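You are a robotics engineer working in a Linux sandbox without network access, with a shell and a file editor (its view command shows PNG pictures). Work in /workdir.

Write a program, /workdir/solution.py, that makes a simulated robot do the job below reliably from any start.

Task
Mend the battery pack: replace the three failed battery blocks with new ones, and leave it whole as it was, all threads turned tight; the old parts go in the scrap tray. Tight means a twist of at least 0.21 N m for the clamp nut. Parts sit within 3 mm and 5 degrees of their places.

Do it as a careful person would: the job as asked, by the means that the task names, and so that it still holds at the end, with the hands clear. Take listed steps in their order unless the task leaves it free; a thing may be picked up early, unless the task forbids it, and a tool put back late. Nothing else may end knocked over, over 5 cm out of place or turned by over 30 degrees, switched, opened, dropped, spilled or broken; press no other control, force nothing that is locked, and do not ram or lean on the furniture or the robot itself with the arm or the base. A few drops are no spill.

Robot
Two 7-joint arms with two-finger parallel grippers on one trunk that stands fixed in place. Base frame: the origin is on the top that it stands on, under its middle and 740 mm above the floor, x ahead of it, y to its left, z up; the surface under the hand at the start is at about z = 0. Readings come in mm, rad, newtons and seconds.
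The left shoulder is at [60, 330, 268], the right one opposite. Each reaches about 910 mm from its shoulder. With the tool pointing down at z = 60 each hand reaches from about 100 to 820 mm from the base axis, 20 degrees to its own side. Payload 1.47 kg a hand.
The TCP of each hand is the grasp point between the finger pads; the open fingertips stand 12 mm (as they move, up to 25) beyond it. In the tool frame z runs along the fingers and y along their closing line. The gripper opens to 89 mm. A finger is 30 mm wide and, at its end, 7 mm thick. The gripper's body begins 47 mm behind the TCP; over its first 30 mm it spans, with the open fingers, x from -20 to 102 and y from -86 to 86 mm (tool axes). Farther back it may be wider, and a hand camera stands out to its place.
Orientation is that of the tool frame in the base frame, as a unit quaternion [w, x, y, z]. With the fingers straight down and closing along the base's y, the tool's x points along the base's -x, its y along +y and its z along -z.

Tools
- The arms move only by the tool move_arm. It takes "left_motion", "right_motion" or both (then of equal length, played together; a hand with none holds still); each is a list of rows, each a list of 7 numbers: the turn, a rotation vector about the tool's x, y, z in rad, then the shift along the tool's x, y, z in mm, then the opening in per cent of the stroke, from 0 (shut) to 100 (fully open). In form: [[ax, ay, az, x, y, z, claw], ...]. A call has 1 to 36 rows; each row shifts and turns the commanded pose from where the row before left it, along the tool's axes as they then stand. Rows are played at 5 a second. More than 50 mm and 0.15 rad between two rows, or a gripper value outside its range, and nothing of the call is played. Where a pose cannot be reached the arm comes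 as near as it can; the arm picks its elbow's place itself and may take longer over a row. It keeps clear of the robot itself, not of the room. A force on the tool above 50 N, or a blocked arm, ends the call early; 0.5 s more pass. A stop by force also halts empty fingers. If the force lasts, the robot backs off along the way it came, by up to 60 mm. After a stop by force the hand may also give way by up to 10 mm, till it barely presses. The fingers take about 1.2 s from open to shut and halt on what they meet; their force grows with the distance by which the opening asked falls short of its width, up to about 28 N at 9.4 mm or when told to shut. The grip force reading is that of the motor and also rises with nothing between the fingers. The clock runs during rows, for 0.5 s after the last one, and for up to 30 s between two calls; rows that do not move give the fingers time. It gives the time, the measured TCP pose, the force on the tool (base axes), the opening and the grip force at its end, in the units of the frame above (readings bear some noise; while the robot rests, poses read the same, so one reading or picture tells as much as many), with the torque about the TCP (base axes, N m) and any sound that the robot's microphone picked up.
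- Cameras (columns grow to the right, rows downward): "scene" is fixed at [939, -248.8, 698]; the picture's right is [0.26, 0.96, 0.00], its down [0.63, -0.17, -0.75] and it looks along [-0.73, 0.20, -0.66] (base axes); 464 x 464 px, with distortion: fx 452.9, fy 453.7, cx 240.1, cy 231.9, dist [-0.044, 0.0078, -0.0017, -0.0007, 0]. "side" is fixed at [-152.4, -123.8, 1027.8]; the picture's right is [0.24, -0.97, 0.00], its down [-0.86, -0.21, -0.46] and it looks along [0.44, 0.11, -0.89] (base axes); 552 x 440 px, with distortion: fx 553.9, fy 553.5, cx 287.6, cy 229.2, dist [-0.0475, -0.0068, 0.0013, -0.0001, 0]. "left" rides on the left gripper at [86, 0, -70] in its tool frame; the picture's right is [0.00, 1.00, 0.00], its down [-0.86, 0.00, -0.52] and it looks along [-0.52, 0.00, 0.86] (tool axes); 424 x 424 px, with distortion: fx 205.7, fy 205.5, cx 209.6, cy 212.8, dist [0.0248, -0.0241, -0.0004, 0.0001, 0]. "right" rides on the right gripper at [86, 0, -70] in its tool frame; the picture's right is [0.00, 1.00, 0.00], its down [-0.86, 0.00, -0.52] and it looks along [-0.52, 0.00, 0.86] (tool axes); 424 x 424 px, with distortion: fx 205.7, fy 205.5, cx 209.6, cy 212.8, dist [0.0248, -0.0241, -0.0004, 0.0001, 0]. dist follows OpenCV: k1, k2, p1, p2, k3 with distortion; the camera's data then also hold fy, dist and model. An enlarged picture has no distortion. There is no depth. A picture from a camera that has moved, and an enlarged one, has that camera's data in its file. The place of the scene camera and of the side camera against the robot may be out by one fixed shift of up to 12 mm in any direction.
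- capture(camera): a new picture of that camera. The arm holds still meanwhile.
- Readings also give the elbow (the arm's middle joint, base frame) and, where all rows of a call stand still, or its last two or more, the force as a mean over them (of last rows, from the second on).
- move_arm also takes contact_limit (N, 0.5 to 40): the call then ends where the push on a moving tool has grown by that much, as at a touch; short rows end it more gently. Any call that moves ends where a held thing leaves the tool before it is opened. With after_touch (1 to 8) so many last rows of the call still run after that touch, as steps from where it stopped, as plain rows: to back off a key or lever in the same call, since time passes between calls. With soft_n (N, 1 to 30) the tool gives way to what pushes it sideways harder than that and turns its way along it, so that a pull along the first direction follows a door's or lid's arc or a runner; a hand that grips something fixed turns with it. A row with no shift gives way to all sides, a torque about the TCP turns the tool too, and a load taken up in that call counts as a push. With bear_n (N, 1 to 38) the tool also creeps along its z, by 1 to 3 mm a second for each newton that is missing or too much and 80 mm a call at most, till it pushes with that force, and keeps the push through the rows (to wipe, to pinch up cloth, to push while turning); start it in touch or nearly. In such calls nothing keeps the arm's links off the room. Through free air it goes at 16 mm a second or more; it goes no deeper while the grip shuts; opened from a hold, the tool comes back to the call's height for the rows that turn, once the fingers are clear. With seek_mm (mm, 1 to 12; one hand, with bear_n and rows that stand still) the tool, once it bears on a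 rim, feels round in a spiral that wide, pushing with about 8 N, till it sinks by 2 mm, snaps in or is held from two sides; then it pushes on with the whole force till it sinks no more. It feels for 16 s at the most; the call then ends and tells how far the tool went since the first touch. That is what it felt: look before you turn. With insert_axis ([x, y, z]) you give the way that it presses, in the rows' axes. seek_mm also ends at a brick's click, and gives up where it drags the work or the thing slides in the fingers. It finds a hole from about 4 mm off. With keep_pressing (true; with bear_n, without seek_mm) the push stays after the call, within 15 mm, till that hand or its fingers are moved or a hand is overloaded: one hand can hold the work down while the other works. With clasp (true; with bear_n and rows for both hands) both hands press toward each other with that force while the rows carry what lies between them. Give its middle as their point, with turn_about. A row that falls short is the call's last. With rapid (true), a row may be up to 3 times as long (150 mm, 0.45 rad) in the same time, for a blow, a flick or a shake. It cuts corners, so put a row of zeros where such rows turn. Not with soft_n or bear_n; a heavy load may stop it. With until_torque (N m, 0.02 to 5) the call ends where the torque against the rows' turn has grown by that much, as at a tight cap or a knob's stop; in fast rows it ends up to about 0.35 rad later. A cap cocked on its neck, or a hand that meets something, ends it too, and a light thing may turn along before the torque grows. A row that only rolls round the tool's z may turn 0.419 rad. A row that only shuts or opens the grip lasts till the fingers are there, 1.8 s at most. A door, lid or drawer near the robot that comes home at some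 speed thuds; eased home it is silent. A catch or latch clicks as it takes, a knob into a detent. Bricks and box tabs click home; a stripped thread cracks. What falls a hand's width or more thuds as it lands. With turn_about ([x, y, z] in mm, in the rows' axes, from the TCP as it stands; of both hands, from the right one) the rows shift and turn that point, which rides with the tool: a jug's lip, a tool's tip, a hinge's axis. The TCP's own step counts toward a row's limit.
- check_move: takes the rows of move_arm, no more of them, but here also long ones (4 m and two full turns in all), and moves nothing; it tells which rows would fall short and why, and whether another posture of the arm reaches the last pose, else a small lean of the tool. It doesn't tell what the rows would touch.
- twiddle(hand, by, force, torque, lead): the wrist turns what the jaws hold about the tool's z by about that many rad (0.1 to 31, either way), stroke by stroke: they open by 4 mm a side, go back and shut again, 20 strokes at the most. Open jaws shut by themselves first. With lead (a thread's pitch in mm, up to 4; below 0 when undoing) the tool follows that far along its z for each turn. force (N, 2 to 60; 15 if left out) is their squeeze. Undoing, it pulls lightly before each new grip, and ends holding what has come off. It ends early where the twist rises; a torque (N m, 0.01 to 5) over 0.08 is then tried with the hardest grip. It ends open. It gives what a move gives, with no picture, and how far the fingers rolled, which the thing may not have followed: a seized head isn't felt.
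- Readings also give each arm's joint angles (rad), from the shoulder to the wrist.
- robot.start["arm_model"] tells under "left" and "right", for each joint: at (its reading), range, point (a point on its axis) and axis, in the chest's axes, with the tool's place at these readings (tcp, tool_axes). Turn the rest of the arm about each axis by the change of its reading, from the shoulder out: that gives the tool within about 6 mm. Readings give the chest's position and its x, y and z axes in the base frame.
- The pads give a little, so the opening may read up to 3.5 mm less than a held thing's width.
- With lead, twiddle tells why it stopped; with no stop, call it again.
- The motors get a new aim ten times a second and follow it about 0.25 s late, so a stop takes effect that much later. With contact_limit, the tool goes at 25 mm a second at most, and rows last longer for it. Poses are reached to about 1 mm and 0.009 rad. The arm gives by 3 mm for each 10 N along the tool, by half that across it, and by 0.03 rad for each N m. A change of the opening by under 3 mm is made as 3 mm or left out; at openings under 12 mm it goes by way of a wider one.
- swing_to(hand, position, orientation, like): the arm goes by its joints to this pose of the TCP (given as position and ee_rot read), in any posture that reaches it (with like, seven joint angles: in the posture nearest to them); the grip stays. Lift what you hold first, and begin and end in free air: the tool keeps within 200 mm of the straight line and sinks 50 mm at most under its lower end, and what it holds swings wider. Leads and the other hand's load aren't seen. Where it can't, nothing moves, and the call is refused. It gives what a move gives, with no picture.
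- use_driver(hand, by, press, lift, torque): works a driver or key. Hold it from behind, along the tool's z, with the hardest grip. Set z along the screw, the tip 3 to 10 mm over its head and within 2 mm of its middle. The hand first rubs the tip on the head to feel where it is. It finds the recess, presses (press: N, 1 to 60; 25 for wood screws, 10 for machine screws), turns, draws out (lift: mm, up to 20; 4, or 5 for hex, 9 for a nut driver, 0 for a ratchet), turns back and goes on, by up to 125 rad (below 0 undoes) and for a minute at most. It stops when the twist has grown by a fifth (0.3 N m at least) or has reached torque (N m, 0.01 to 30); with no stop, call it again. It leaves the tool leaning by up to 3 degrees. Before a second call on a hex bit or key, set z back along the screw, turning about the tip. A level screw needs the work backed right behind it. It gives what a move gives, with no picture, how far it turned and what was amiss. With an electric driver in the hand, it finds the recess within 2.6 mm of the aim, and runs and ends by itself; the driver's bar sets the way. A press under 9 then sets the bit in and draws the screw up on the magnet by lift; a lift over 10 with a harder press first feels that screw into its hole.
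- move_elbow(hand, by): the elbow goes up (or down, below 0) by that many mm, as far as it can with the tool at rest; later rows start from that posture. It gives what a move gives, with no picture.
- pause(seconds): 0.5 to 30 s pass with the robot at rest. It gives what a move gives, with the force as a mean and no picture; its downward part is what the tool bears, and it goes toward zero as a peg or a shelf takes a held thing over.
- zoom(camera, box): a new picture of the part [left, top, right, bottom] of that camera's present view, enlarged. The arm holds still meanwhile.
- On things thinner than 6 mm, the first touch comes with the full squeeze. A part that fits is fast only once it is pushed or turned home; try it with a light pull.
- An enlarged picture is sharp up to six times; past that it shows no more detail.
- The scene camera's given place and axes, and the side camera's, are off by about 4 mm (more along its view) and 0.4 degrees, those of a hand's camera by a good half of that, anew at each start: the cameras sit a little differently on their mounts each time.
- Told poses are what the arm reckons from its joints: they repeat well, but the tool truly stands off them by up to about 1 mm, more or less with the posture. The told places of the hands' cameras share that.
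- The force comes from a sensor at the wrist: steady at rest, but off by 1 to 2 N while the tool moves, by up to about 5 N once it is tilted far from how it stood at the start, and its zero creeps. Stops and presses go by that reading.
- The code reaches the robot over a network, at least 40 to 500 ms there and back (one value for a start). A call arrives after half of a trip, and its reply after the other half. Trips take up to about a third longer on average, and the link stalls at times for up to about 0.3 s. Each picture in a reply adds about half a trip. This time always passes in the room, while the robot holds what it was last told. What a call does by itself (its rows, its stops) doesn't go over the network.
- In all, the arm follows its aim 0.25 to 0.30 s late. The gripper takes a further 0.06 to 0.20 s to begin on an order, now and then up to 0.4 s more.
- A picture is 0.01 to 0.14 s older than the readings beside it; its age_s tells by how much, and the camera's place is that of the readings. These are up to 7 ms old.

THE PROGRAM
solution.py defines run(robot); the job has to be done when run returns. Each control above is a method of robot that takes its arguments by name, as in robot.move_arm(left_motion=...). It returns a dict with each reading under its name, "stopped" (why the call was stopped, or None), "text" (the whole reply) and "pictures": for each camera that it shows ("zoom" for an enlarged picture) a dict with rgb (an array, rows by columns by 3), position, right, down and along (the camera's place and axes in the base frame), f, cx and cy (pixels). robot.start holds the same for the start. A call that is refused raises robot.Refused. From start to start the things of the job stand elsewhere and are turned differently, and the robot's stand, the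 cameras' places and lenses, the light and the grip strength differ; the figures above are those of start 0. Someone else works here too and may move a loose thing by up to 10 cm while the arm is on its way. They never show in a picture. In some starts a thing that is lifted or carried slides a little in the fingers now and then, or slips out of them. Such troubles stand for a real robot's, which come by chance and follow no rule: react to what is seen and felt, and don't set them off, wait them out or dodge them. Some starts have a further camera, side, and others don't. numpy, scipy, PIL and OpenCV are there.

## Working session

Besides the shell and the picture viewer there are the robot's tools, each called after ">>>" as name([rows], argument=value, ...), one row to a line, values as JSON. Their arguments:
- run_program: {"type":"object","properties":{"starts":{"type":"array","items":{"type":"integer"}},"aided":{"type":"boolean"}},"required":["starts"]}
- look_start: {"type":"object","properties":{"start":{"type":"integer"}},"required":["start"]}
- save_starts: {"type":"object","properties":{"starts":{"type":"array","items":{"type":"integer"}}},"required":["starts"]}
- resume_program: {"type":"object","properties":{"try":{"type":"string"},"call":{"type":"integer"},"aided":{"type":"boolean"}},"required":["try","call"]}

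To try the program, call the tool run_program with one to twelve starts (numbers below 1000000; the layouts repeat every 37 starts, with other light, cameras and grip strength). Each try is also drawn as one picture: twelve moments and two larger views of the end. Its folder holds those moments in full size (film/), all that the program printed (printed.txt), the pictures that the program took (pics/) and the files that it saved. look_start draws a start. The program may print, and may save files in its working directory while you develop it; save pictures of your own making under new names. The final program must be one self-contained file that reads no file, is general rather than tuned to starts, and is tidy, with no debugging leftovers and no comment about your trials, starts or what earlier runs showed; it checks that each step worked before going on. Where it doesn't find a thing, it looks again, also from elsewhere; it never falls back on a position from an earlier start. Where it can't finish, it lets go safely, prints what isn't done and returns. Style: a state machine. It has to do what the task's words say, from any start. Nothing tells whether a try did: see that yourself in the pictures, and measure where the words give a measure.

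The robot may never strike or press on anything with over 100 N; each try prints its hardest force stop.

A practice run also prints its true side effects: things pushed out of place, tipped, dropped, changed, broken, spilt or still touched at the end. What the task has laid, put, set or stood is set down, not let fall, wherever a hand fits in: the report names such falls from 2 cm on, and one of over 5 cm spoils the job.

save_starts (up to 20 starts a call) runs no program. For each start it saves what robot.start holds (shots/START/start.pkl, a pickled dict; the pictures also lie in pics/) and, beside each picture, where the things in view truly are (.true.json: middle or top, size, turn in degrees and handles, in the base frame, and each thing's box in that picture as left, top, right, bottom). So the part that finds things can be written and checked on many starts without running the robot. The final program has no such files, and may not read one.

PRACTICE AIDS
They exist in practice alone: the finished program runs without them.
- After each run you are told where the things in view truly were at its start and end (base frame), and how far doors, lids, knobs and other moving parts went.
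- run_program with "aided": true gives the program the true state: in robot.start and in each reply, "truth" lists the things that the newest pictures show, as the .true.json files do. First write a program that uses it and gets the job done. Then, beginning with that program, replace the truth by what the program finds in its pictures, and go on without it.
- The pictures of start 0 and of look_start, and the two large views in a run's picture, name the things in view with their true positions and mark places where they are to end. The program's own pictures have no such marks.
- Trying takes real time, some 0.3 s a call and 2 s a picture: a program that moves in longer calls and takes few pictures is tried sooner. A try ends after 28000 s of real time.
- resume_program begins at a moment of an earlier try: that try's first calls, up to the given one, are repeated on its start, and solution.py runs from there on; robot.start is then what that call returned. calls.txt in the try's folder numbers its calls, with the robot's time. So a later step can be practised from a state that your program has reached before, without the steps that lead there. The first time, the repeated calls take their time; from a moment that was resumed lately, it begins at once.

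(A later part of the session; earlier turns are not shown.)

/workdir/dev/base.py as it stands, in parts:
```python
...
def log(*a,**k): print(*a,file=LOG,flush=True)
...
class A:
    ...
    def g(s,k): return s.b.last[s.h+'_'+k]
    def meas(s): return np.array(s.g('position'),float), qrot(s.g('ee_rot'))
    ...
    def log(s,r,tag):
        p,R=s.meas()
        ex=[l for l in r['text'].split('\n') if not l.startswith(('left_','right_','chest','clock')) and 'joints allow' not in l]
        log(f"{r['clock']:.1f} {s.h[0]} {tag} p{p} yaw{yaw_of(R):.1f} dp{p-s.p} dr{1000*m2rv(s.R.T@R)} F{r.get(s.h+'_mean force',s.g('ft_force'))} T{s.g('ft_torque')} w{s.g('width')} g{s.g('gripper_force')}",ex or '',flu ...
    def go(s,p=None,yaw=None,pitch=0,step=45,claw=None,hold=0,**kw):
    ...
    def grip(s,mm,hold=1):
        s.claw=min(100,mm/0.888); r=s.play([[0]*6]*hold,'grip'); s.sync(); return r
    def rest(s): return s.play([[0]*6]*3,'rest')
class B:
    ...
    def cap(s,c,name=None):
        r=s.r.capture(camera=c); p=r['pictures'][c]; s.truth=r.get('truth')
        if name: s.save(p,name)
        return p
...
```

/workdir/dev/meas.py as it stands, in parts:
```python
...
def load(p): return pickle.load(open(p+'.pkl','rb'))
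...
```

```bash
cd /workdir; sed -e "s/\['stops so far[^]]*\]//" -e "s/'stops so far[^']*'//" -e 's/ dr\[[^]]*\]//' runs/011_start1/log.txt | grep -v -E " go p| spin p|^(left|right|chest|clock)" | cut -c1-260 | head -75
```

```text
625.8 l grip p[364.3 179.3 116.4] yaw84.2 dp[ 0.  -1.3 -0.4] F[-0.26, 1.02, -0.08] T[-0.07, -0.03, -0.02] w37.3 g0.0 
635.5 l down{'contact_limit': 6} p[403.1  40.3 108.7] yaw89.8 dp[ 0.1  0.3 -0.3] F[0.1, 0.5, -0.1] T[-0.04, 0.0, -0.01] w25.2 g0.1 
636.7 l grip p[402.7  40.2 109.6] yaw90.0 dp[-0.3  0.2  0.6] F[-0.88, 0.8, 0.82] T[-0.12, 0.02, 0.0] w14.0 g27.6 
638.3 l bear{'bear_n': 10} p[402.7  40.  109.7] yaw90.0 dp[ 0.  -0.2  0.1] F[-2.92, 4.32, 9.45] T[-0.03, 0.05, 0.03] w14.0 g28.5 
   T red bus bar [403.0, 40.0, 85.0] -90.0 0 [73.0, 97.0]
640.0 l bear{'bear_n': 15} p[402.7  40.  109.7] yaw90.0 dp[0. 0. 0.] F[-4.78, 5.29, 14.5] T[0.02, 0.08, 0.08] w14.0 g28.1 
   T red bus bar [403.0, 40.0, 85.0] -90.0 0 [73.0, 97.0]
641.8 l bear{'bear_n': 20} p[402.7  40.  109.6] yaw90.0 dp[ 0.   0.  -0.1] F[-5.98, 7.12, 19.32] T[0.03, 0.09, 0.06] w14.0 g27.8 
   T red bus bar [403.0, 40.0, 85.0] -90.0 0 [73.0, 97.0]
643.5 l bear{'bear_n': 25} p[402.7  40.  109.5] yaw90.0 dp[ 0.   0.  -0.1] F[-7.03, 9.23, 24.33] T[0.07, 0.15, 0.06] w14.0 g28.2 
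   T red bus bar [403.0, 40.0, 85.0] -90.0 0 [73.0, 97.0]
645.2 l bear{'bear_n': 30} p[402.5  40.4 108.7] yaw90.0 dp[-0.2  0.4 -0.8] F[-8.81, 12.21, 29.26] T[0.38, 0.25, 0.08] w14.0 g27.9 ['heard: snap', ]
   T red bus bar [403.0, 40.0, 84.0] -90.0 0 [72.0, 96.0]
646.1 l pull p[402.5  40.4 108.7] yaw90.0 dp[ 0.    0.01 -1.2 ] F[-7.0, 14.0, 27.6] T[-0.01, 0.27, 0.14] w14.0 g27.8 
647.3 l rest p[402.5  40.4 108.7] yaw90.0 dp[ 0.    0.01 -1.2 ] F[-6.45, 11.11, 25.99] T[0.09, 0.07, -0.02] w14.0 g27.9 
   T red bus bar [403.0, 40.0, 84.0] -90.0 0 [72.0, 96.0]
649.0 l grip p[402.5  40.4 108.7] yaw90.0 dp[ 0.    0.01 -1.2 ] F[-0.38, 0.33, -0.17] T[-0.01, -0.05, 0.0] w27.5 g0.0 
   T red bus bar [403.0, 40.0, 84.0] -90.0 0 [72.0, 96.0]
655.4 l down{'contact_limit': 6} p[327.6  40.   96.1] yaw90.0 dp[  0.6   0.  -12.9] F[0.0, 0.3, -0.1] T[-0.02, 0.0, 0.0] w24.5 g0.0 
656.8 l grip p[326.7  39.9  96.5] yaw90.0 dp[ -0.3  -0.1 -12.5] F[-1.15, 0.43, 0.11] T[-0.04, 0.0, 0.0] w16.0 g28.1 
658.2 l push p[326.7  39.9  96.5] yaw90.0 dp[0.01 0.   1.5 ] F[-2.95, -0.79, 1.78] T[0.02, 0.02, 0.04] w16.0 g27.6 
   T black bus bar [327.0, 40.0, 85.0] -90.0 0 [73.0, 98.0]
659.8 l push p[326.7  39.9  96.5] yaw90.0 dp[0.02 0.01 3.  ] F[-3.71, 0.99, 6.07] T[0.04, 0.04, 0.05] w16.0 g28.3 
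   T black bus bar [327.0, 40.0, 85.0] -90.0 0 [73.0, 97.0]
661.2 l push p[326.7  39.9  96.4] yaw90.0 dp[0.03 0.01 4.4 ] F[-4.2, 2.06, 8.77] T[0.07, 0.05, 0.04] w16.0 g28.2 
   T black bus bar [327.0, 40.0, 85.0] -90.0 0 [73.0, 97.0]
662.8 l push p[326.7  39.8  96.4] yaw90.0 dp[ 0.03 -0.08  5.9 ] F[-4.59, 2.89, 11.03] T[0.06, 0.06, 0.05] w16.0 g28.2 
   T black bus bar [327.0, 40.0, 85.0] -90.0 0 [73.0, 97.0]
664.3 l push p[326.7  39.6  96.3] yaw90.0 dp[ 0.04 -0.28  7.3 ] F[-5.32, 4.49, 15.59] T[0.11, 0.1, 0.06] w16.0 g28.2 
   T black bus bar [327.0, 40.0, 85.0] -90.0 0 [73.0, 97.0]
665.8 l push p[326.7  39.4  96.3] yaw90.0 dp[ 0.05 -0.47  8.8 ] F[-5.79, 5.72, 18.05] T[0.13, 0.11, 0.06] w16.0 g27.7 
   T black bus bar [327.0, 40.0, 85.0] -90.0 0 [73.0, 97.0]
667.3 l push p[326.7  39.4  96.3] yaw90.0 dp[ 0.06 -0.47 10.3 ] F[-6.6, 7.92, 22.81] T[0.13, 0.13, 0.07] w16.0 g28.0 
   T black bus bar [327.0, 40.0, 85.0] -90.0 0 [73.0, 97.0]
669.5 l grip p[326.7  39.6  96.5] yaw90.2 dp[ 0.06 -0.27 10.5 ] F[-0.42, 0.4, -0.12] T[-0.02, -0.04, 0.0] w27.2 g0.1 
   T black bus bar [327.0, 40.0, 86.0] -90.0 0 [74.0, 98.0]
   T clamp nut [170.0, -170.0, 15.0] -89.0 0 [0.0, 30.0]
   T clamp nut [170.0, -170.0, 15.0] -89.0 0 [0.0, 30.0]
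685.7 r down{'contact_limit': 6} p[ 169.6 -170.7   41.7] yaw-0.1 dp[-0.4 -0.7 -0.3] F[0.5, 0.0, 0.3] T[-0.01, 0.09, 0.01] w40.3 g0.0 
687.1 r grip p[ 169.5 -170.7   41.7] yaw-0.1 dp[-0.5 -0.7 -0.3] F[0.15, 0.09, 0.54] T[0.01, 0.08, 0.01] w28.1 g27.9 
   T clamp nut [367.0, -99.0, 109.0] -88.0 0 [94.0, 124.0]
   T clamp bar [365.0, 40.0, 82.0] -90.0 1 [67.0, 97.0]
699.1 r ins{'contact_limit': 4} p[366.4 -99.5 128.2] yaw0.1 dp[-0.1  0.5 11.2] F[-0.4, 0.0, 0.9] T[-0.04, -0.01, 0.0] w28.1 g28.0 
700.4 r rest p[366.5 -99.4 128.2] yaw0.1 dp[0.1 0.1 0. ] F[-0.65, 0.06, 0.77] T[-0.05, -0.01, 0.0] w28.1 g27.3 
   T clamp nut [367.0, -100.0, 101.0] -88.0 0 [86.0, 116.0]
701.3 r push p[366.5 -99.4 128.2] yaw0.1 dp[0.1 0.1 1.2] F[-1.0, -0.3, 3.0] T[-0.06, -0.04, 0.0] w28.1 g27.9 
704.3 r tighten{'until_torque': 0.3} p[367.4 -99.3 127.9] yaw89.7 dp[1.   0.2  1.84] F[0.2, -0.3, 6.0] T[-0.05, 0.0, 0.01] w28.1 g27.5 
   T clamp nut [368.0, -99.0, 101.0] 1.0 0 [86.0, 116.0]
   T clamp bar [365.0, 40.0, 82.0] -90.0 1 [67.0, 97.0]
706.5 r grip p[367.4 -99.5 127.8] yaw89.4 dp[1.   0.   1.74] F[0.06, 0.36, 0.26] T[-0.05, 0.02, 0.01] w36.7 g0.1 
711.0 r grip p[366.3 -99.5 125.5] yaw0.2 dp[-1.1  0.  -2.3] F[0.08, 0.08, 0.22] T[-0.01, 0.07, -0.01] w0.0 g22.8 
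714.0 r tighten{'until_torque': 0.3} p[366.1 -99.3 124.1] yaw90.0 dp[-0.21  0.2  -0.46] F[-0.2, 0.0, -0.1] T[-0.02, 0.0, 0.0] w0.0 g22.8 
   T clamp nut [361.0, -154.0, 15.0] -144.0 180 [0.0, 30.0]
   T clamp bar [365.0, 40.0, 82.0] -90.0 1 [67.0, 97.0]
715.8 r grip p[366.1 -99.4 123.9] yaw90.1 dp[-0.21  0.1  -0.66] F[0.14, 0.35, 0.31] T[-0.05, 0.06, 0.01] w36.7 g0.1 
720.4 r grip p[366.5 -99.4 124.3] yaw0.1 dp[0.4 0.  0.4] F[-0.04, 0.28, 0.56] T[-0.05, 0.02, 0.0] w0.0 g23.3 
723.5 r tighten{'until_torque': 0.3} p[366.5 -99.4 123.5] yaw89.8 dp[-0.01 -0.    0.14] F[0.4, -0.4, 0.3] T[0.06, 0.09, 0.01] w0.0 g22.9 
   T clamp nut [361.0, -154.0, 15.0] -144.0 180 [0.0, 30.0]
   T clamp bar [365.0, 40.0, 82.0] -90.0 1 [67.0, 97.0]
725.1 r grip p[366.2 -99.6 123.2] yaw89.8 dp[-0.31 -0.2  -0.16] F[0.27, 0.23, 0.36] T[-0.03, 0.06, 0.01] w36.7 g0.0 
729.6 r grip p[366.8 -99.4 123.6] yaw0.3 dp[0.6 0.2 0.4] F[0.11, -0.06, 0.38] T[0.0, 0.03, 0.01] w0.0 g22.7 
732.6 r tighten{'until_torque': 0.3} p[366.3 -99.8 121.8] yaw90.0 dp[-0.5  -0.4  -0.86] F[0.5, 0.0, 0.5] T[-0.02, 0.08, 0.01] w0.0 g22.9 
   T clamp nut [361.0, -154.0, 15.0] -144.0 180 [0.0, 30.0]
   T clamp bar [365.0, 40.0, 82.0] -90.0 1 [67.0, 97.0]
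734.4 r grip p[366.2 -99.6 121.8] yaw90.2 dp[-0.6  -0.2  -0.86] F[-0.01, 0.11, 0.3] T[-0.03, 0.0, 0.01] w36.7 g0.1 
738.8 r grip p[366.4 -98.7 121.8] yaw-0.1 dp[0.2 0.9 0. ] F[0.11, 0.13, 0.24] T[-0.05, 0.04, 0.0] w0.0 g22.5 
741.8 r tighten{'until_torque': 0.3} p[366.3 -99.9 120.8] yaw90.1 dp[-0.1  -1.2  -0.06] F[0.2, -0.1, 0.2] T[0.0, 0.05, 0.0] w0.0 g22.6 
   T clamp nut [361.0, -154.0, 15.0] -144.0 180 [0.0, 30.0]
   T clamp bar [365.0, 40.0, 82.0] -90.0 1 [67.0, 97.0]
743.4 r grip p[366.2 -99.4 120.9] yaw90.3 dp[-0.2  -0.7   0.04] F[0.14, 0.07, 0.29] T[0.0, 0.03, 0.0] w36.7 g0.0 
748.1 r grip p[366.5 -99.2 120.9] yaw0.1 dp[0.3 0.2 0. ] F[-0.17, 0.41, 0.34] T[-0.07, 0.0, 0.0] w0.0 g22.6 
751.1 r tighten{'until_torque': 0.3} p[366.7 -99.4 119.5] yaw89.8 dp[ 0.2  -0.2  -0.46] F[-0.3, 0.2, 0.2] T[-0.05, -0.02, 0.01] w0.0 g22.8 
   T clamp nut [361.0, -154.0, 15.0] -144.0 180 [0.0, 30.0]
   T clamp bar [365.0, 40.0, 82.0] -90.0 1 [67.0, 97.0]
752.9 r grip p[366.9 -99.3 119.7] yaw90.2 dp[ 0.4  -0.1  -0.26] F[-0.23, 0.09, 0.42] T[-0.02, 0.0, 0.01] w36.7 g0.0 
```

```bash
cd /workdir; sed -e "s/\['stops so far[^]]*\]//" -e 's/ dr\[[^]]*\]//' runs/011_start1/log.txt | awk '$1>646 && $1<655' | cut -c1-150; cat > dev/e11.py <<'EOF'
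def get(b,near,c='left'):
    b.cap(c); T=[t for t in b.truth if t['name']=='battery block' and t['centre'][2]!=39]
    if not T: log('   T none'); return None
    t=min(T,key=lambda t:np.linalg.norm(np.array(t['centre'][:2])-near[:2])); log('   T',t['centre'],t['yaw'],t.get('tilt'),t.get('foot_top_z')); return t
def run(robot):
    b=B(robot); L,R=b.L,b.R
    L.go([L.p[0]-20,L.p[1],300],0); L.go([300,260,300],0); b.cap('left')
    T=[t for t in b.truth if t['name']=='battery block' and t['centre'][2]==33 and 255<t['centre'][0]<440 and t['centre'][1]>190]
    if not T: return
    t=T[0]; c=t['centre']; yw=(t['yaw']+90+45)%180-45
    for k in range(9):
        for j in range(3):
            L.go([c[0],c[1],115],yw,claw=55); t=get(b,L.p)
            if t is None or t['tilt']>10: print('fallen',t); return
            ok=np.linalg.norm(np.array(t['centre'][:2])-c[:2])<3
            if not ok: print('MOVED',k,c,t['centre'],t['yaw'],yw)
            c=t['centre']; yw=(t['yaw']+90+45)%180-45
            if ok: break
        L.go([c[0],c[1],60],yw); L.grip(0)
        r=L.go(L.p+[0,0,115])
        if not r['stopped']: r=L.go(L.p+[-60,0,0],hold=0)
        if not r['stopped']: r=L.go(L.p+[60,0,0],hold=0)
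        t=get(b,L.p)
        if r['stopped'] or L.g('width')<15:
            print('SLIP',k,r['stopped'],L.p,t); L.rest(); t=get(b,L.p); print(t['centre'],t['tilt']) if t else 0
            if t is None or t['tilt']>10: return
            c=t['centre']; yw=(t['yaw']+90+45)%180-45; continue
        d=L.meas()[0]-t['centre']
        if abs(d[2]-27)>2.5 or np.abs(d[:2]).max()>2.5 or t['tilt']>2: print('SLIDE',k,d,t['tilt'])
        L.go([c[0],c[1],33+d[2]+1.5]); L.grip(48)
EOF
cat dev/base.py dev/e11.py > solution.py
```

```text
646.1 l pull p[402.5  40.4 108.7] yaw90.0 dp[ 0.    0.01 -1.2 ] F[-7.0, 14.0, 27.6] T[-0.01, 0.27, 0.14] w14.0 g27.8 
647.3 l rest p[402.5  40.4 108.7] yaw90.0 dp[ 0.    0.01 -1.2 ] F[-6.45, 11.11, 25.99] T[0.09, 0.07, -0.02] w14.0 g27.9 
649.0 l grip p[402.5  40.4 108.7] yaw90.0 dp[ 0.    0.01 -1.2 ] F[-0.38, 0.33, -0.17] T[-0.01, -0.05, 0.0] w27.5 g0.0 
650.1 l go p[403.   40.5 156.7] yaw90.0 dp[  0.5   0.1 -12. ] F[0.0, 0.3, -0.2] T[-0.01, -0.01, -0.01] w27.5 g0.1 
651.2 l go p[327.9  40.2 137.4] yaw90.0 dp[  0.9   0.2 -12.6] F[-0.2, 0.5, 0.0] T[-0.04, -0.03, 0.0] w24.5 g0.0 
652.0 l go p[327.4  40.4 122. ] yaw90.0 dp[  0.4   0.4 -12. ] F[0.0, 0.3, -0.5] T[-0.02, -0.02, -0.01] w24.5 g0.0 
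652.8 l go p[327.3  40.3 117.5] yaw90.0 dp[  0.3   0.3 -12.5] F[-0.3, 0.4, -0.2] T[-0.04, -0.05, -0.01] w24.5 g0.0 
```

>>> run_program(starts=[37,38,41,42,43,44,45,46], aided=true)

```text
start 37: the program ran to its end; ended at 97 s after 93 calls; force stops 0; side effects: none; picture: runs/012_start37/film.png
truly, at the start (base frame, mm): battery block middle [201.0, 297.0, 33.0], turned -143.0 degrees; battery block middle [315.0, 53.0, 39.0], turned -90.0 degrees; battery block middle [116.0, 73.0, 33.0], turned 34.0 degrees; battery block middle [315.0, -31.0, 39.0], turned -90.0 degrees; battery block middle [315.0, -73.0, 39.0], turned -90.0 degrees; battery block middle [374.0, 286.0, 33.0], turned -106.0 degrees; clamp bar middle [315.0, -10.0, 80.0], turned -90.0 degrees; red bus bar middle [353.0, -10.0, 84.0], turned -90.0 degrees; black bus bar middle [277.0, -10.0, 84.0], turned -90.0 degrees; clamp nut middle [315.0, 130.0, 91.0], turned -90.0 degrees; clamp nut middle [315.0, -150.0, 91.0], turned -90.0 degrees; failed battery block middle [315.0, 95.0, 39.0], turned -90.0 degrees; failed battery block middle [315.0, 11.0, 39.0], turned -90.0 degrees; failed battery block middle [315.0, -115.0, 39.0], turned -90.0 degrees; scrap tray top [295.0, -340.0, 4.0], turned -90.0 degrees; leaflet middle [556.0, -5.0, 133.0], turned -88.0 degrees
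truly, at the end (base frame, mm): battery block middle [201.0, 297.0, 33.0], turned -143.0 degrees; battery block middle [315.0, 53.0, 39.0], turned -90.0 degrees; battery block middle [116.0, 73.0, 33.0], turned 34.0 degrees; battery block middle [315.0, -31.0, 39.0], turned -90.0 degrees; battery block middle [315.0, -73.0, 39.0], turned -90.0 degrees; battery block middle [374.0, 284.0, 33.0], turned -106.0 degrees; clamp bar middle [315.0, -10.0, 80.0], turned -90.0 degrees; red bus bar middle [353.0, -10.0, 84.0], turned -90.0 degrees; black bus bar middle [277.0, -10.0, 84.0], turned -90.0 degrees; clamp nut middle [315.0, 130.0, 91.0], turned -90.0 degrees; clamp nut middle [315.0, -150.0, 91.0], turned -90.0 degrees; failed battery block middle [315.0, 95.0, 39.0], turned -90.0 degrees; failed battery block middle [315.0, 11.0, 39.0], turned -90.0 degrees; failed battery block middle [315.0, -115.0, 39.0], turned -90.0 degrees; scrap tray top [295.0, -340.0, 4.0], turned -90.0 degrees; battery cradle middle [315.0, -10.0, 43.0], turned -90.0 degrees

start 38: the program ran to its end; ended at 96 s after 93 calls; force stops 0; side effects: none; picture: runs/012_start38/film.png
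truly, at the start (base frame, mm): battery block middle [419.0, 282.0, 33.0], turned 151.0 degrees; battery block middle [365.0, 103.0, 39.0], turned -90.0 degrees; battery block middle [275.0, 282.0, 33.0], turned 175.0 degrees; battery block middle [365.0, 19.0, 39.0], turned -90.0 degrees; battery block middle [365.0, -23.0, 39.0], turned -90.0 degrees; battery block middle [326.0, 476.0, 33.0], turned 0.0 degrees; clamp bar middle [365.0, 40.0, 80.0], turned -90.0 degrees; red bus bar middle [403.0, 40.0, 84.0], turned -90.0 degrees; black bus bar middle [327.0, 40.0, 84.0], turned -90.0 degrees; clamp nut middle [365.0, 180.0, 91.0], turned -90.0 degrees; clamp nut middle [365.0, -100.0, 91.0], turned -90.0 degrees; failed battery block middle [365.0, 145.0, 39.0], turned -90.0 degrees; failed battery block middle [365.0, 61.0, 39.0], turned -90.0 degrees; failed battery block middle [365.0, -65.0, 39.0], turned -90.0 degrees; scrap tray top [345.0, -290.0, 4.0], turned -90.0 degrees; leaflet middle [613.0, -33.0, 133.0], turned -98.0 degrees
truly, at the end (base frame, mm): battery block middle [420.0, 280.0, 33.0], turned 150.0 degrees; battery block middle [365.0, 103.0, 39.0], turned -90.0 degrees; battery block middle [275.0, 282.0, 33.0], turned 175.0 degrees; battery block middle [365.0, 19.0, 39.0], turned -90.0 degrees; battery block middle [365.0, -23.0, 39.0], turned -90.0 degrees; battery block middle [326.0, 476.0, 33.0], turned 0.0 degrees; clamp bar middle [365.0, 40.0, 80.0], turned -90.0 degrees; red bus bar middle [403.0, 40.0, 84.0], turned -90.0 degrees; black bus bar middle [327.0, 40.0, 84.0], turned -90.0 degrees; clamp nut middle [365.0, 180.0, 91.0], turned -90.0 degrees; clamp nut middle [365.0, -100.0, 91.0], turned -90.0 degrees; failed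 battery block middle [365.0, 145.0, 39.0], turned -90.0 degrees; failed battery block middle [365.0, 61.0, 39.0], turned -90.0 degrees; failed battery block middle [365.0, -65.0, 39.0], turned -90.0 degrees; scrap tray top [345.0, -290.0, 4.0], turned -90.0 degrees; battery cradle middle [365.0, 40.0, 43.0], turned -90.0 degrees

start 41: the program ran to its end; ended at 110 s after 93 calls; force stops 0; side effects: none; picture: runs/012_start41/film.png
truly, at the start (base frame, mm): battery block middle [375.0, 395.0, 33.0], turned 133.0 degrees; battery block middle [365.0, 3.0, 39.0], turned -90.0 degrees; battery block middle [246.0, 299.0, 33.0], turned -96.0 degrees; battery block middle [365.0, -81.0, 39.0], turned -90.0 degrees; battery block middle [365.0, -123.0, 39.0], turned -90.0 degrees; battery block middle [327.0, 202.0, 33.0], turned 150.0 degrees; clamp bar middle [365.0, -60.0, 80.0], turned -90.0 degrees; red bus bar middle [403.0, -60.0, 84.0], turned -90.0 degrees; black bus bar middle [327.0, -60.0, 84.0], turned -90.0 degrees; clamp nut middle [365.0, 80.0, 91.0], turned -90.0 degrees; clamp nut middle [365.0, -200.0, 91.0], turned -90.0 degrees; failed battery block middle [365.0, 45.0, 39.0], turned -90.0 degrees; failed battery block middle [365.0, -39.0, 39.0], turned -90.0 degrees; failed battery block middle [365.0, -165.0, 39.0], turned -90.0 degrees; scrap tray top [345.0, -390.0, 4.0], turned -90.0 degrees; battery cradle middle [365.0, -60.0, 43.0], turned -90.0 degrees
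truly, at the end (base frame, mm): battery block middle [377.0, 397.0, 33.0], turned 133.0 degrees; battery block middle [365.0, 3.0, 39.0], turned -90.0 degrees; battery block middle [246.0, 299.0, 33.0], turned -96.0 degrees; battery block middle [365.0, -81.0, 39.0], turned -90.0 degrees; battery block middle [365.0, -123.0, 39.0], turned -90.0 degrees; battery block middle [327.0, 202.0, 33.0], turned 150.0 degrees; clamp bar middle [365.0, -60.0, 80.0], turned -90.0 degrees; red bus bar middle [403.0, -60.0, 84.0], turned -90.0 degrees; black bus bar middle [327.0, -60.0, 84.0], turned -90.0 degrees; clamp nut middle [365.0, 80.0, 91.0], turned -90.0 degrees; clamp nut middle [365.0, -200.0, 91.0], turned -90.0 degrees; failed battery block middle [365.0, 45.0, 39.0], turned -90.0 degrees; failed battery block middle [365.0, -39.0, 39.0], turned -90.0 degrees; failed battery block middle [365.0, -165.0, 39.0], turned -90.0 degrees; scrap tray top [345.0, -390.0, 4.0], turned -90.0 degrees; battery cradle middle [365.0, -60.0, 43.0], turned -90.0 degrees
SLIDE 0 [ 0.   0.1 33.9] 1

start 42: the program ran to its end; ended at 104 s after 93 calls; force stops 0; side effects: none; picture: runs/012_start42/film.png
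truly, at the start (base frame, mm): battery block middle [438.0, 322.0, 33.0], turned -31.0 degrees; battery block middle [315.0, 103.0, 39.0], turned -90.0 degrees; battery block middle [344.0, 234.0, 33.0], turned 85.0 degrees; battery block middle [315.0, 19.0, 39.0], turned -90.0 degrees; battery block middle [315.0, -23.0, 39.0], turned -90.0 degrees; battery block middle [76.0, 107.0, 33.0], turned -121.0 degrees; clamp bar middle [315.0, 40.0, 80.0], turned -90.0 degrees; red bus bar middle [353.0, 40.0, 84.0], turned -90.0 degrees; black bus bar middle [277.0, 40.0, 84.0], turned -90.0 degrees; clamp nut middle [315.0, 180.0, 91.0], turned -90.0 degrees; clamp nut middle [315.0, -100.0, 91.0], turned -90.0 degrees; failed battery block middle [315.0, 145.0, 39.0], turned -90.0 degrees; failed battery block middle [315.0, 61.0, 39.0], turned -90.0 degrees; failed battery block middle [315.0, -65.0, 39.0], turned -90.0 degrees; scrap tray top [295.0, -290.0, 4.0], turned -90.0 degrees; leaflet middle [587.0, -62.0, 133.0], turned -92.0 degrees
truly, at the end (base frame, mm): battery block middle [442.0, 320.0, 33.0], turned -31.0 degrees; battery block middle [315.0, 103.0, 39.0], turned -90.0 degrees; battery block middle [344.0, 234.0, 33.0], turned 85.0 degrees; battery block middle [315.0, 19.0, 39.0], turned -90.0 degrees; battery block middle [315.0, -23.0, 39.0], turned -90.0 degrees; battery block middle [76.0, 107.0, 33.0], turned -121.0 degrees; clamp bar middle [315.0, 40.0, 80.0], turned -90.0 degrees; red bus bar middle [353.0, 40.0, 84.0], turned -90.0 degrees; black bus bar middle [277.0, 40.0, 84.0], turned -90.0 degrees; clamp nut middle [315.0, 180.0, 91.0], turned -90.0 degrees; clamp nut middle [315.0, -100.0, 91.0], turned -90.0 degrees;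 failed battery block middle [315.0, 145.0, 39.0], turned -90.0 degrees; failed battery block middle [315.0, 61.0, 39.0], turned -90.0 degrees; failed battery block middle [315.0, -65.0, 39.0], turned -90.0 degrees; scrap tray top [295.0, -290.0, 4.0], turned -90.0 degrees; battery cradle middle [315.0, 40.0, 43.0], turned -90.0 degrees

start 43: the program ran to its end; ended at 116 s after 93 calls; force stops 0; side effects: none; picture: runs/012_start43/film.png
truly, at the start (base frame, mm): battery block middle [206.0, 418.0, 33.0], turned 12.0 degrees; battery block middle [315.0, 53.0, 39.0], turned -90.0 degrees; battery block middle [375.0, 430.0, 33.0], turned -125.0 degrees; battery block middle [315.0, -31.0, 39.0], turned -90.0 degrees; battery block middle [315.0, -73.0, 39.0], turned -90.0 degrees; battery block middle [263.0, 273.0, 33.0], turned -154.0 degrees; clamp bar middle [315.0, -10.0, 80.0], turned -90.0 degrees; red bus bar middle [353.0, -10.0, 84.0], turned -90.0 degrees; black bus bar middle [277.0, -10.0, 84.0], turned -90.0 degrees; clamp nut middle [315.0, 130.0, 91.0], turned -90.0 degrees; clamp nut middle [315.0, -150.0, 91.0], turned -90.0 degrees; failed battery block middle [315.0, 95.0, 39.0], turned -90.0 degrees; failed battery block middle [315.0, 11.0, 39.0], turned -90.0 degrees; failed battery block middle [315.0, -115.0, 39.0], turned -90.0 degrees; scrap tray top [295.0, -340.0, 4.0], turned -90.0 degrees; leaflet middle [570.0, -138.0, 133.0], turned -92.0 degrees
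truly, at the end (base frame, mm): battery block middle [206.0, 418.0, 33.0], turned 12.0 degrees; battery block middle [315.0, 53.0, 39.0], turned -90.0 degrees; battery block middle [366.0, 435.0, 33.0], turned -123.0 degrees; battery block middle [315.0, -31.0, 39.0], turned -90.0 degrees; battery block middle [315.0, -73.0, 39.0], turned -90.0 degrees; battery block middle [263.0, 273.0, 33.0], turned -154.0 degrees; clamp bar middle [315.0, -10.0, 80.0], turned -90.0 degrees; red bus bar middle [353.0, -10.0, 84.0], turned -90.0 degrees; black bus bar middle [277.0, -10.0, 84.0], turned -90.0 degrees; clamp nut middle [315.0, 130.0, 91.0], turned -90.0 degrees; clamp nut middle [315.0, -150.0, 91.0], turned -90.0 degrees; failed battery block middle [315.0, 95.0, 39.0], turned -90.0 degrees; failed battery block middle [315.0, 11.0, 39.0], turned -90.0 degrees; failed battery block middle [315.0, -115.0, 39.0], turned -90.0 degrees; scrap tray top [295.0, -340.0, 4.0], turned -90.0 degrees; leaflet middle [570.0, -138.0, 133.0], turned -92.0 degrees
SLIDE 0 [ 0.7 -1.1 45.8] 1
SLIDE 1 [ 0.9 -0.9 46.7] 0
SLIDE 2 [ 0.8 -1.1 36.6] 0
SLIDE 3 [ 1.4 -0.8 37.4] 0
SLIDE 4 [ 1.3 -0.7 46.7] 0
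SLIDE 5 [ 1.8 -1.3 46. ] 1
SLIP 6 None [368.5 432.2 202.8] {'name': 'battery block', 'centre': [368.0, 433.0, 33.0], 'size': [25.0, 96.0, 66.0], 'yaw': -124.0, 'tilt': 0, 'foot_top_z': [0.0, 66.0]}
[368.0, 433.0, 33.0] 0
SLIDE 7 [ 1.3 -1.6 36.4] 1
SLIDE 8 [ 1.7 -1.1 36.2] 0

start 44: the program ran to its end; ended at 91 s after 93 calls; force stops 0; side effects: none; picture: runs/012_start44/film.png
truly, at the start (base frame, mm): battery block middle [300.0, 260.0, 33.0], turned -126.0 degrees; battery block middle [315.0, 103.0, 39.0], turned -90.0 degrees; battery block middle [410.0, 550.0, 33.0], turned -71.0 degrees; battery block middle [315.0, 19.0, 39.0], turned -90.0 degrees; battery block middle [315.0, -23.0, 39.0], turned -90.0 degrees; battery block middle [433.0, 233.0, 33.0], turned 163.0 degrees; clamp bar middle [315.0, 40.0, 80.0], turned -90.0 degrees; red bus bar middle [353.0, 40.0, 84.0], turned -90.0 degrees; black bus bar middle [277.0, 40.0, 84.0], turned -90.0 degrees; clamp nut middle [315.0, 180.0, 91.0], turned -90.0 degrees; clamp nut middle [315.0, -100.0, 91.0], turned -90.0 degrees; failed battery block middle [315.0, 145.0, 39.0], turned -90.0 degrees; failed battery block middle [315.0, 61.0, 39.0], turned -90.0 degrees; failed battery block middle [315.0, -65.0, 39.0], turned -90.0 degrees; scrap tray top [295.0, -290.0, 4.0], turned -90.0 degrees; leaflet middle [587.0, -44.0, 133.0], turned -91.0 degrees
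truly, at the end (base frame, mm): battery block middle [304.0, 262.0, 33.0], turned -126.0 degrees; battery block middle [315.0, 103.0, 39.0], turned -90.0 degrees; battery block middle [410.0, 550.0, 33.0], turned -71.0 degrees; battery block middle [315.0, 19.0, 39.0], turned -90.0 degrees; battery block middle [315.0, -23.0, 39.0], turned -90.0 degrees; battery block middle [433.0, 233.0, 33.0], turned 163.0 degrees; clamp bar middle [315.0, 40.0, 80.0], turned -90.0 degrees; red bus bar middle [353.0, 40.0, 84.0], turned -90.0 degrees; black bus bar middle [277.0, 40.0, 84.0], turned -90.0 degrees; clamp nut middle [315.0, 180.0, 91.0], turned -90.0 degrees; clamp nut middle [315.0, -100.0, 91.0], turned -90.0 degrees; failed battery block middle [315.0, 145.0, 39.0], turned -90.0 degrees; failed battery block middle [315.0, 61.0, 39.0], turned -90.0 degrees; failed battery block middle [315.0, -65.0, 39.0], turned -90.0 degrees; scrap tray top [295.0, -290.0, 4.0], turned -90.0 degrees; battery cradle middle [315.0, 40.0, 43.0], turned -90.0 degrees

start 45: the program ran to its end; ended at 110 s after 93 calls; force stops 0; side effects: none; picture: runs/012_start45/film.png
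truly, at the start (base frame, mm): battery block middle [344.0, 248.0, 33.0], turned 105.0 degrees; battery block middle [365.0, 3.0, 39.0], turned -90.0 degrees; battery block middle [452.0, 353.0, 33.0], turned -84.0 degrees; battery block middle [365.0, -81.0, 39.0], turned -90.0 degrees; battery block middle [365.0, -123.0, 39.0], turned -90.0 degrees; battery block middle [188.0, -4.0, 33.0], turned 28.0 degrees; clamp bar middle [365.0, -60.0, 80.0], turned -90.0 degrees; red bus bar middle [403.0, -60.0, 84.0], turned -90.0 degrees; black bus bar middle [327.0, -60.0, 84.0], turned -90.0 degrees; clamp nut middle [365.0, 80.0, 91.0], turned -90.0 degrees; clamp nut middle [365.0, -200.0, 91.0], turned -90.0 degrees; failed battery block middle [365.0, 45.0, 39.0], turned -90.0 degrees; failed battery block middle [365.0, -39.0, 39.0], turned -90.0 degrees; failed battery block middle [365.0, -165.0, 39.0], turned -90.0 degrees; scrap tray top [345.0, -390.0, 4.0], turned -90.0 degrees; leaflet middle [556.0, -27.0, 133.0], turned -90.0 degrees
truly, at the end (base frame, mm): battery block middle [340.0, 245.0, 33.0], turned 109.0 degrees; battery block middle [365.0, 3.0, 39.0], turned -90.0 degrees; battery block middle [452.0, 353.0, 33.0], turned -84.0 degrees; battery block middle [365.0, -81.0, 39.0], turned -90.0 degrees; battery block middle [365.0, -123.0, 39.0], turned -90.0 degrees; battery block middle [188.0, -4.0, 33.0], turned 28.0 degrees; clamp bar middle [365.0, -60.0, 80.0], turned -90.0 degrees; red bus bar middle [403.0, -60.0, 84.0], turned -90.0 degrees; black bus bar middle [327.0, -60.0, 84.0], turned -90.0 degrees; clamp nut middle [365.0, 80.0, 91.0], turned -90.0 degrees; clamp nut middle [365.0, -200.0, 91.0], turned -90.0 degrees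; failed battery block middle [365.0, 45.0, 39.0], turned -90.0 degrees; failed battery block middle [365.0, -39.0, 39.0], turned -90.0 degrees; failed battery block middle [365.0, -165.0, 39.0], turned -90.0 degrees; scrap tray top [345.0, -390.0, 4.0], turned -90.0 degrees; battery cradle middle [365.0, -60.0, 43.0], turned -90.0 degrees

start 46: the program ran to its end; ended at 114 s after 93 calls; force stops 0; side effects: none; picture: runs/012_start46/film.png
truly, at the start (base frame, mm): battery block middle [497.0, 324.0, 33.0], turned -132.0 degrees; battery block middle [365.0, 103.0, 39.0], turned -90.0 degrees; battery block middle [487.0, 214.0, 33.0], turned -156.0 degrees; battery block middle [365.0, 19.0, 39.0], turned -90.0 degrees; battery block middle [365.0, -23.0, 39.0], turned -90.0 degrees; battery block middle [362.0, 364.0, 33.0], turned 176.0 degrees; clamp bar middle [365.0, 40.0, 80.0], turned -90.0 degrees; red bus bar middle [403.0, 40.0, 84.0], turned -90.0 degrees; black bus bar middle [327.0, 40.0, 84.0], turned -90.0 degrees; clamp nut middle [365.0, 180.0, 91.0], turned -90.0 degrees; clamp nut middle [365.0, -100.0, 91.0], turned -90.0 degrees; failed battery block middle [365.0, 145.0, 39.0], turned -90.0 degrees; failed battery block middle [365.0, 61.0, 39.0], turned -90.0 degrees; failed battery block middle [365.0, -65.0, 39.0], turned -90.0 degrees; scrap tray top [345.0, -290.0, 4.0], turned -90.0 degrees; scrap tray middle [345.0, -290.0, 20.0], turned -90.0 degrees
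truly, at the end (base frame, mm): battery block middle [497.0, 324.0, 33.0], turned -132.0 degrees; battery block middle [365.0, 103.0, 39.0], turned -90.0 degrees; battery block middle [487.0, 214.0, 33.0], turned -156.0 degrees; battery block middle [365.0, 19.0, 39.0], turned -90.0 degrees; battery block middle [365.0, -23.0, 39.0], turned -90.0 degrees; battery block middle [368.0, 363.0, 33.0], turned 176.0 degrees; clamp bar middle [365.0, 40.0, 80.0], turned -90.0 degrees; red bus bar middle [403.0, 40.0, 84.0], turned -90.0 degrees; black bus bar middle [327.0, 40.0, 84.0], turned -90.0 degrees; clamp nut middle [365.0, 180.0, 91.0], turned -90.0 degrees; clamp nut middle [365.0, -100.0, 91.0], turned -90.0 degrees; failed battery block middle [365.0, 145.0, 39.0], turned -90.0 degrees; failed battery block middle [365.0, 61.0, 39.0], turned -90.0 degrees; failed battery block middle [365.0, -65.0, 39.0], turned -90.0 degrees; scrap tray top [345.0, -290.0, 4.0], turned -90.0 degrees; scrap tray middle [345.0, -290.0, 20.0], turned -90.0 degrees
SLIDE 6 [ 0.3 -0.1 29.8] 0
```

```bash
cd /workdir; sed -e "s/\['stops so far[^]]*\]//" -e 's/ dr\[[^]]*\]//' -e 's/ T\[[^]]*\]//' runs/012_start43/log.txt | sed -n '5,16p;76,92p' | cut -c1-170
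```

```text
6.5 l go p[375.4 427.6  78.9] yaw-34.8 dp[ 0.4 -2.4 18.9] F[0.3, 0.0, -0.4] w48.8 g0.1 ['left hand out of reach, approached as far as the arm can: row 2 (row 2: joint 2, 
8.7 l grip p[375.5 428.1  79.1] yaw-34.8 dp[ 0.5 -1.9 19.1] F[0.21, 0.0, -0.11] w25.2 g28.3 
10.2 l go p[375.3 427.2 194.1] yaw-34.9 dp[-0.2 -0.9  0. ] F[0.4, 0.1, -4.0] w25.2 g27.6 
11.4 l go p[315.2 427.4 193.9] yaw-34.8 dp[-0.3 -0.7 -0.2] F[-0.5, -0.1, -3.7] w25.2 g27.7 
12.6 l go p[375.7 427.9 193.8] yaw-34.8 dp[ 0.2 -0.2 -0.3] F[-0.2, -0.4, -3.7] w25.2 g27.7 
   T [375.0, 429.0, 148.0] -125.0 1 [115.0, 181.0]
14.7 l go p[375.4 429.7  80.7] yaw-34.8 dp[ 0.4 -0.3  0.4] F[0.2, -0.4, -3.2] w25.2 g28.1 
16.2 l grip p[375.3 429.7  80.3] yaw-34.8 dp[ 0.3 -0.3 -0. ] F[-0.09, -0.36, -0.73] w47.6 g0.0 
17.3 l go p[374.5 429.5 115.1] yaw-34.8 dp[-0.5 -0.5  0.1] F[0.2, 0.3, 0.0] w47.6 g0.0 
   T [375.0, 431.0, 33.0] -125.0 0 [0.0, 66.0]
18.9 l go p[375.4 429.5  79.4] yaw-34.8 dp[ 0.4 -1.5 19.4] F[0.2, -0.2, -0.3] w47.6 g0.0 ['left hand out of reach, approached as far as the arm can: row 2 (row 2: joint 2
20.8 l grip p[375.4 429.6  79.6] yaw-34.8 dp[ 0.4 -1.4 19.6] F[0.54, -0.02, 0.02] w24.8 g28.0 
94.2 l grip p[368.7 431.7  70.2] yaw-33.7 dp[ 0.7 -1.3 10.2] F[0.39, 0.33, 0.01] w24.8 g28.3 
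95.7 l go p[367.5 430.5 185. ] yaw-33.7 dp[-1.2 -1.2 -0.2] F[0.1, -0.3, -3.9] w24.8 g28.0 
96.9 l go p[307.6 430.4 184.7] yaw-33.6 dp[-1.1 -1.3 -0.5] F[-0.2, -0.4, -3.3] w24.8 g27.9 
98.2 l go p[368.3 430.4 184.4] yaw-33.6 dp[-0.4 -1.3 -0.8] F[-0.2, 0.5, -3.5] w24.8 g28.1 
   T [367.0, 432.0, 148.0] -124.0 1 [114.0, 181.0]
100.9 l go p[367.2 431.8  70.5] yaw-33.1 dp[-0.8 -1.2 -0.4] F[-0.1, 0.3, -3.2] w24.8 g27.7 
102.3 l grip p[367.6 432.9  70.5] yaw-33.1 dp[-0.4 -0.1 -0.4] F[0.25, -0.12, -0.73] w47.6 g0.1 
104.2 l go p[368.6 432.8 114.6] yaw-34.3 dp[ 0.6 -0.2 -0.4] F[0.1, 0.0, -0.2] w47.6 g0.1 
   T [367.0, 434.0, 33.0] -123.0 0 [0.0, 66.0]
105.9 l go p[367.2 431.7  69.7] yaw-33.2 dp[ 0.2 -2.3  9.7] F[0.1, -0.2, 0.1] w47.6 g0.0 ['left hand out of reach, approached as far as the arm can: row 2 (row 2: joint 2
107.5 l grip p[367.2 431.9  69.6] yaw-33.4 dp[ 0.2 -2.1  9.6] F[0.27, 0.24, 0.22] w24.8 g27.5 
108.9 l go p[367.5 432.1 184.4] yaw-33.4 dp[ 0.3  0.2 -0.2] F[-0.1, -0.3, -3.6] w24.8 g27.3 
110.1 l go p[307.7 432.  184.3] yaw-33.4 dp[ 0.5  0.1 -0.3] F[-0.3, -0.2, -4.0] w24.8 g28.1 
111.5 l go p[367.7 431.9 184.2] yaw-33.4 dp[ 0.5  0.  -0.4] F[0.2, -0.2, -3.7] w24.8 g28.1 
   T [366.0, 433.0, 148.0] -123.0 0 [115.0, 181.0]
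114.2 l go p[367.  433.5  71.1] yaw-32.8 dp[ 0.  -0.5  0.4] F[0.3, -0.2, -3.7] w24.8 g28.4 
115.7 l grip p[367.2 433.8  71.4] yaw-33.2 dp[ 0.2 -0.2  0.7] F[0.12, -0.16, -1.13] w48.5 g0.1 
```

```bash
cd /workdir; sed -e "s/\['stops so far[^]]*\]//" -e 's/ dr\[[^]]*\]//' -e 's/ T\[[^]]*\]//' runs/012_start43/log.txt | sed -n '5p;62,75p' | cut -c1-330; python - <<'EOF'
import pickle,numpy as np
np.set_printoptions(precision=3,suppress=True)
for i in (0,6):
    s=pickle.load(open(f'shots/{i}/start.pkl','rb'))
    m=s['arm_model']
    if i==0:
        print(type(m), m.keys())
        for h in ('left','right'):
            for k,v in m[h].items():
                if k=='joints':
                    for j in v: print(h,j)
                else: print(h,k,v)
    print(s['left_joint angles'],s['right_joint angles'],s['chest position'],s['chest axes'])
for i in range(20):
    s=pickle.load(open(f'shots/{i}/start.pkl','rb'))
    print(i,np.array(s['left_joint angles']).round(1),np.array(s['right_joint angles']).round(1),s['chest position'])
EOF
```

```text
6.5 l go p[375.4 427.6  78.9] yaw-34.8 dp[ 0.4 -2.4 18.9] F[0.3, 0.0, -0.4] w48.8 g0.1 ['left hand out of reach, approached as far as the arm can: row 2 (row 2: joint 2, 7 at its end (1 is at the shoulder); short by 19.0 mm and 0.0 rad)']
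77.8 l grip p[368.9 431.6  79.9] yaw-33.8 dp[-0.1 -0.4 -0.6] F[0.03, -0.02, -0.9] w47.6 g0.0 
78.8 l go p[368.5 433.4 115.7] yaw-35.3 dp[-0.5  1.4  0.7] F[0.2, 0.0, -0.5] w47.6 g0.0 
   T [368.0, 433.0, 33.0] -124.0 0 [0.0, 66.0]
81.3 l go p[368.5 432.2  87.8] yaw-34.8 dp[ 0.5 -0.8 27.8] F[-0.3, 0.2, -0.1] w47.6 g0.1 ['left hand out of reach, approached as far as the arm can: row 2 (row 2: joint 2, 7 at its end (1 is at the shoulder); short by 28.0 mm and 0.0 rad)']
83.2 l grip p[368.5 432.2  87.8] yaw-34.8 dp[ 0.5 -0.8 27.8] F[-0.05, 0.05, -0.29] w0.0 g22.9 
84.7 l go p[368.6 431.3 203.7] yaw-34.8 dp[ 0.1 -0.9  0.9] F[0.1, -0.8, 0.0] w0.0 g22.6 
85.9 l go p[308.4 430.7 202.7] yaw-34.6 dp[-0.1 -1.5 -0.1] F[0.1, -0.1, -0.1] w0.0 g22.6 
87.1 l go p[368.5 431.3 202.6] yaw-34.7 dp[ 0.  -0.9 -0.2] F[-0.1, -0.5, -0.3] w0.0 g22.7 
   T [368.0, 433.0, 33.0] -124.0 0 [0.0, 66.0]
89.0 l rest p[368.6 431.4 202.8] yaw-34.7 dp[ 0.1 -0.8 -0. ] F[0.09, -0.32, -0.58] w0.0 g22.7 
   T [368.0, 433.0, 33.0] -124.0 0 [0.0, 66.0]
90.7 l go p[368.5 431.7 115.1] yaw-33.7 dp[ 0.5 -1.3  0.1] F[-0.2, -0.4, 0.0] w48.8 g0.2 
   T [368.0, 433.0, 33.0] -124.0 0 [0.0, 66.0]
92.4 l go p[368.6 430.7  70.1] yaw-33.7 dp[ 0.6 -2.3 10.1] F[-0.1, -0.1, -0.3] w48.8 g0.0 ['left hand out of reach, approached as far as the arm can: row 2 (row 2: joint 2, 7 at its end (1 is at the shoulder); short by 10.0 mm and 0.0 rad)']
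<class 'dict'> dict_keys(['left', 'right'])
left at [1.06151, -0.39741, -0.38834, 2.06787, -0.14172, 1.44758, -2.4274]
left range [[-3.05433, 3.05433], [-2.02458, 2.05949], [-3.05433, 3.05433], [-0.05236, 3.15905], [-3.05433, 3.05433], [-1.65806, 3.10669], [-3.05433, 3.05433]]
left point [[60.0, 330.0, 0.0], [60.0, 330.0, 0.0], [4.7, 429.0, 270.2], [43.9, 399.6, 289.0], [314.3, 178.0, 322.3], [314.3, 178.0, 322.3], [370.9, 127.6, 225.1]]
left axis [[0.0, 0.0, -1.0], [0.8731, 0.4875, 0.0], [0.1887, -0.3379, -0.9221], [0.6379, 0.7561, -0.1466], [-0.7463, 0.6538, 0.1248], [0.6583, 0.7527, -0.0064], [0.0058, 0.0035, 1.0]]
left slides [False, False, False, False, False, False, False]
left tcp [370.0, 127.1, 75.3]
left tool_axes [[-1.0, 0.0044, 0.0057], [0.0044, 1.0, -0.0035], [-0.0058, -0.0035, -1.0]]
right at [1.05872, -0.46688, -0.40247, 2.15199, -0.17925, 1.42838, -2.4185]
right range [[-3.05433, 3.05433], [-2.02458, 2.05949], [-3.05433, 3.05433], [-0.05236, 3.15905], [-3.05433, 3.05433], [-1.65806, 3.10669], [-3.05433, 3.05433]]
right point [[60.0, -330.0, 0.0], [60.0, -330.0, 0.0], [-4.6, -445.0, 261.7], [34.4, -417.4, 283.4], [306.3, -196.7, 309.5], [306.3, -196.7, 309.5], [363.2, -146.7, 212.4]]
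right axis [[0.0, 0.0, 1.0], [-0.8717, 0.4901, 0.0], [-0.2206, -0.3923, 0.893], [-0.6306, 0.7558, 0.1763], [0.7431, 0.6535, -0.1441], [-0.6605, 0.7509, -0.0002], [-0.0015, -0.0016, -1.0]]
right slides [False, False, False, False, False, False, False]
right tcp [363.0, -146.9, 62.6]
right tool_axes [[-1.0, 0.0017, 0.0015], [0.0017, 1.0, -0.0016], [-0.0015, -0.0016, -1.0]]
[1.061, -0.398, -0.389, 2.068, -0.141, 1.447, -2.428] [1.059, -0.468, -0.403, 2.152, -0.18, 1.428, -2.419] [0.0, -0.1, 268.0] [[1.0, 0.0004, 0.0], [-0.0004, 1.0, 0.0], [0.0, 0.0, 1.0]]
[0.679, -0.309, -0.265, 2.169, -0.084, 1.272, -2.691] [0.831, -0.337, -0.192, 2.1, -0.065, 1.374, -2.48] [-0.1, -0.0, 268.0] [[1.0, 0.0004, 0.0], [-0.0004, 1.0, 0.0], [0.0, 0.0, 1.0]]
0 [ 1.1 -0.4 -0.4  2.1 -0.1  1.4 -2.4] [ 1.1 -0.5 -0.4  2.2 -0.2  1.4 -2.4] [0.0, -0.1, 268.0]
1 [ 1.4 -0.7 -0.9  2.3 -0.5  1.4 -2.4] [ 0.8 -0.3 -0.1  2.  -0.   1.4 -2.5] [0.1, -0.2, 267.9]
2 [ 0.7 -0.3  0.1  2.   0.   1.5 -2.3] [ 1.3 -0.7 -0.8  2.2 -0.4  1.5 -2.4] [-0.1, -0.1, 267.7]
3 [ 1.  -0.2 -0.5  2.1 -0.1  1.2 -2.6] [ 1.5 -1.1 -1.   2.2 -0.9  1.6 -2.4] [-0.0, -0.1, 268.1]
4 [ 0.6 -0.3  0.   2.1  0.   1.3 -2.5] [ 1.3 -0.5 -1.1  2.1 -0.4  1.3 -2.7] [-0.0, 0.1, 267.9]
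5 [ 1.4 -0.8 -0.8  2.3 -0.6  1.5 -2.3] [ 0.7 -0.2 -0.1  2.1 -0.   1.3 -2.5] [-0.1, -0.1, 267.9]
6 [ 0.7 -0.3 -0.3  2.2 -0.1  1.3 -2.7] [ 0.8 -0.3 -0.2  2.1 -0.1  1.4 -2.5] [-0.1, -0.0, 268.0]
7 [ 0.8 -0.7 -0.3  2.2 -0.2  1.6 -2.5] [ 1.5 -0.3 -0.9  2.1 -0.2  1.3 -2.5] [0.0, -0.1, 267.8]
8 [ 0.5 -0.1  0.   2.   0.   1.2 -2.6] [ 1.1 -0.5 -0.4  2.2 -0.2  1.4 -2.4] [0.1, -0.1, 267.7]
9 [ 0.6 -0.5 -0.3  2.3 -0.2  1.4 -2.8] [ 0.8 -0.3 -0.2  2.1 -0.1  1.4 -2.5] [-0.0, -0.1, 268.0]
10 [ 0.5  0.1  0.2  1.9 -0.   1.1 -2.5] [-1.  -0.4  0.8  2.1  0.3  1.3  2.8] [0.0, -0.1, 267.9]
11 [ 1.4 -0.8 -0.8  2.3 -0.6  1.5 -2.3] [ 0.5 -0.1 -0.   2.   0.   1.2 -2.6] [-0.1, 0.1, 267.9]
12 [ 1.1 -0.5 -0.4  2.1 -0.2  1.5 -2.4] [ 1.1 -0.5 -0.4  2.2 -0.2  1.4 -2.4] [0.0, 0.0, 267.9]
13 [ 0.1  0.2  0.4  1.4 -0.1  1.5 -2.6] [ 1.1 -0.6 -0.4  2.2 -0.2  1.5 -2.4] [-0.1, 0.0, 268.0]
14 [ 1.1 -0.4 -0.4  2.1 -0.2  1.4 -2.4] [ 1.5 -0.3 -0.9  2.1 -0.2  1.3 -2.5] [0.2, 0.1, 268.0]
15 [ 1.3 -0.5 -0.8  2.2 -0.3  1.3 -2.5] [ 0.9 -0.3 -0.2  2.1 -0.1  1.3 -2.5] [-0.1, 0.1, 268.0]
16 [ 1.3 -0.4 -0.9  2.1 -0.3  1.3 -2.6] [ 1.1 -0.5 -0.4  2.1 -0.2  1.5 -2.4] [-0.0, 0.2, 268.0]
17 [ 1.1 -0.5 -0.4  2.2 -0.2  1.5 -2.4] [ 1.1 -0.5 -0.4  2.2 -0.2  1.4 -2.4] [-0.0, -0.0, 267.9]
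18 [ 0.6 -0.1  0.1  2.   0.   1.3 -2.4] [ 1.1 -0.7 -0.9  2.2 -0.5  1.4 -2.7] [0.0, 0.1, 268.0]
19 [ 0.8 -0.3 -0.1  2.1 -0.   1.4 -2.5] [ 1.4 -0.6 -0.8  2.2 -0.4  1.4 -2.4] [0.1, 0.0, 268.0]
```

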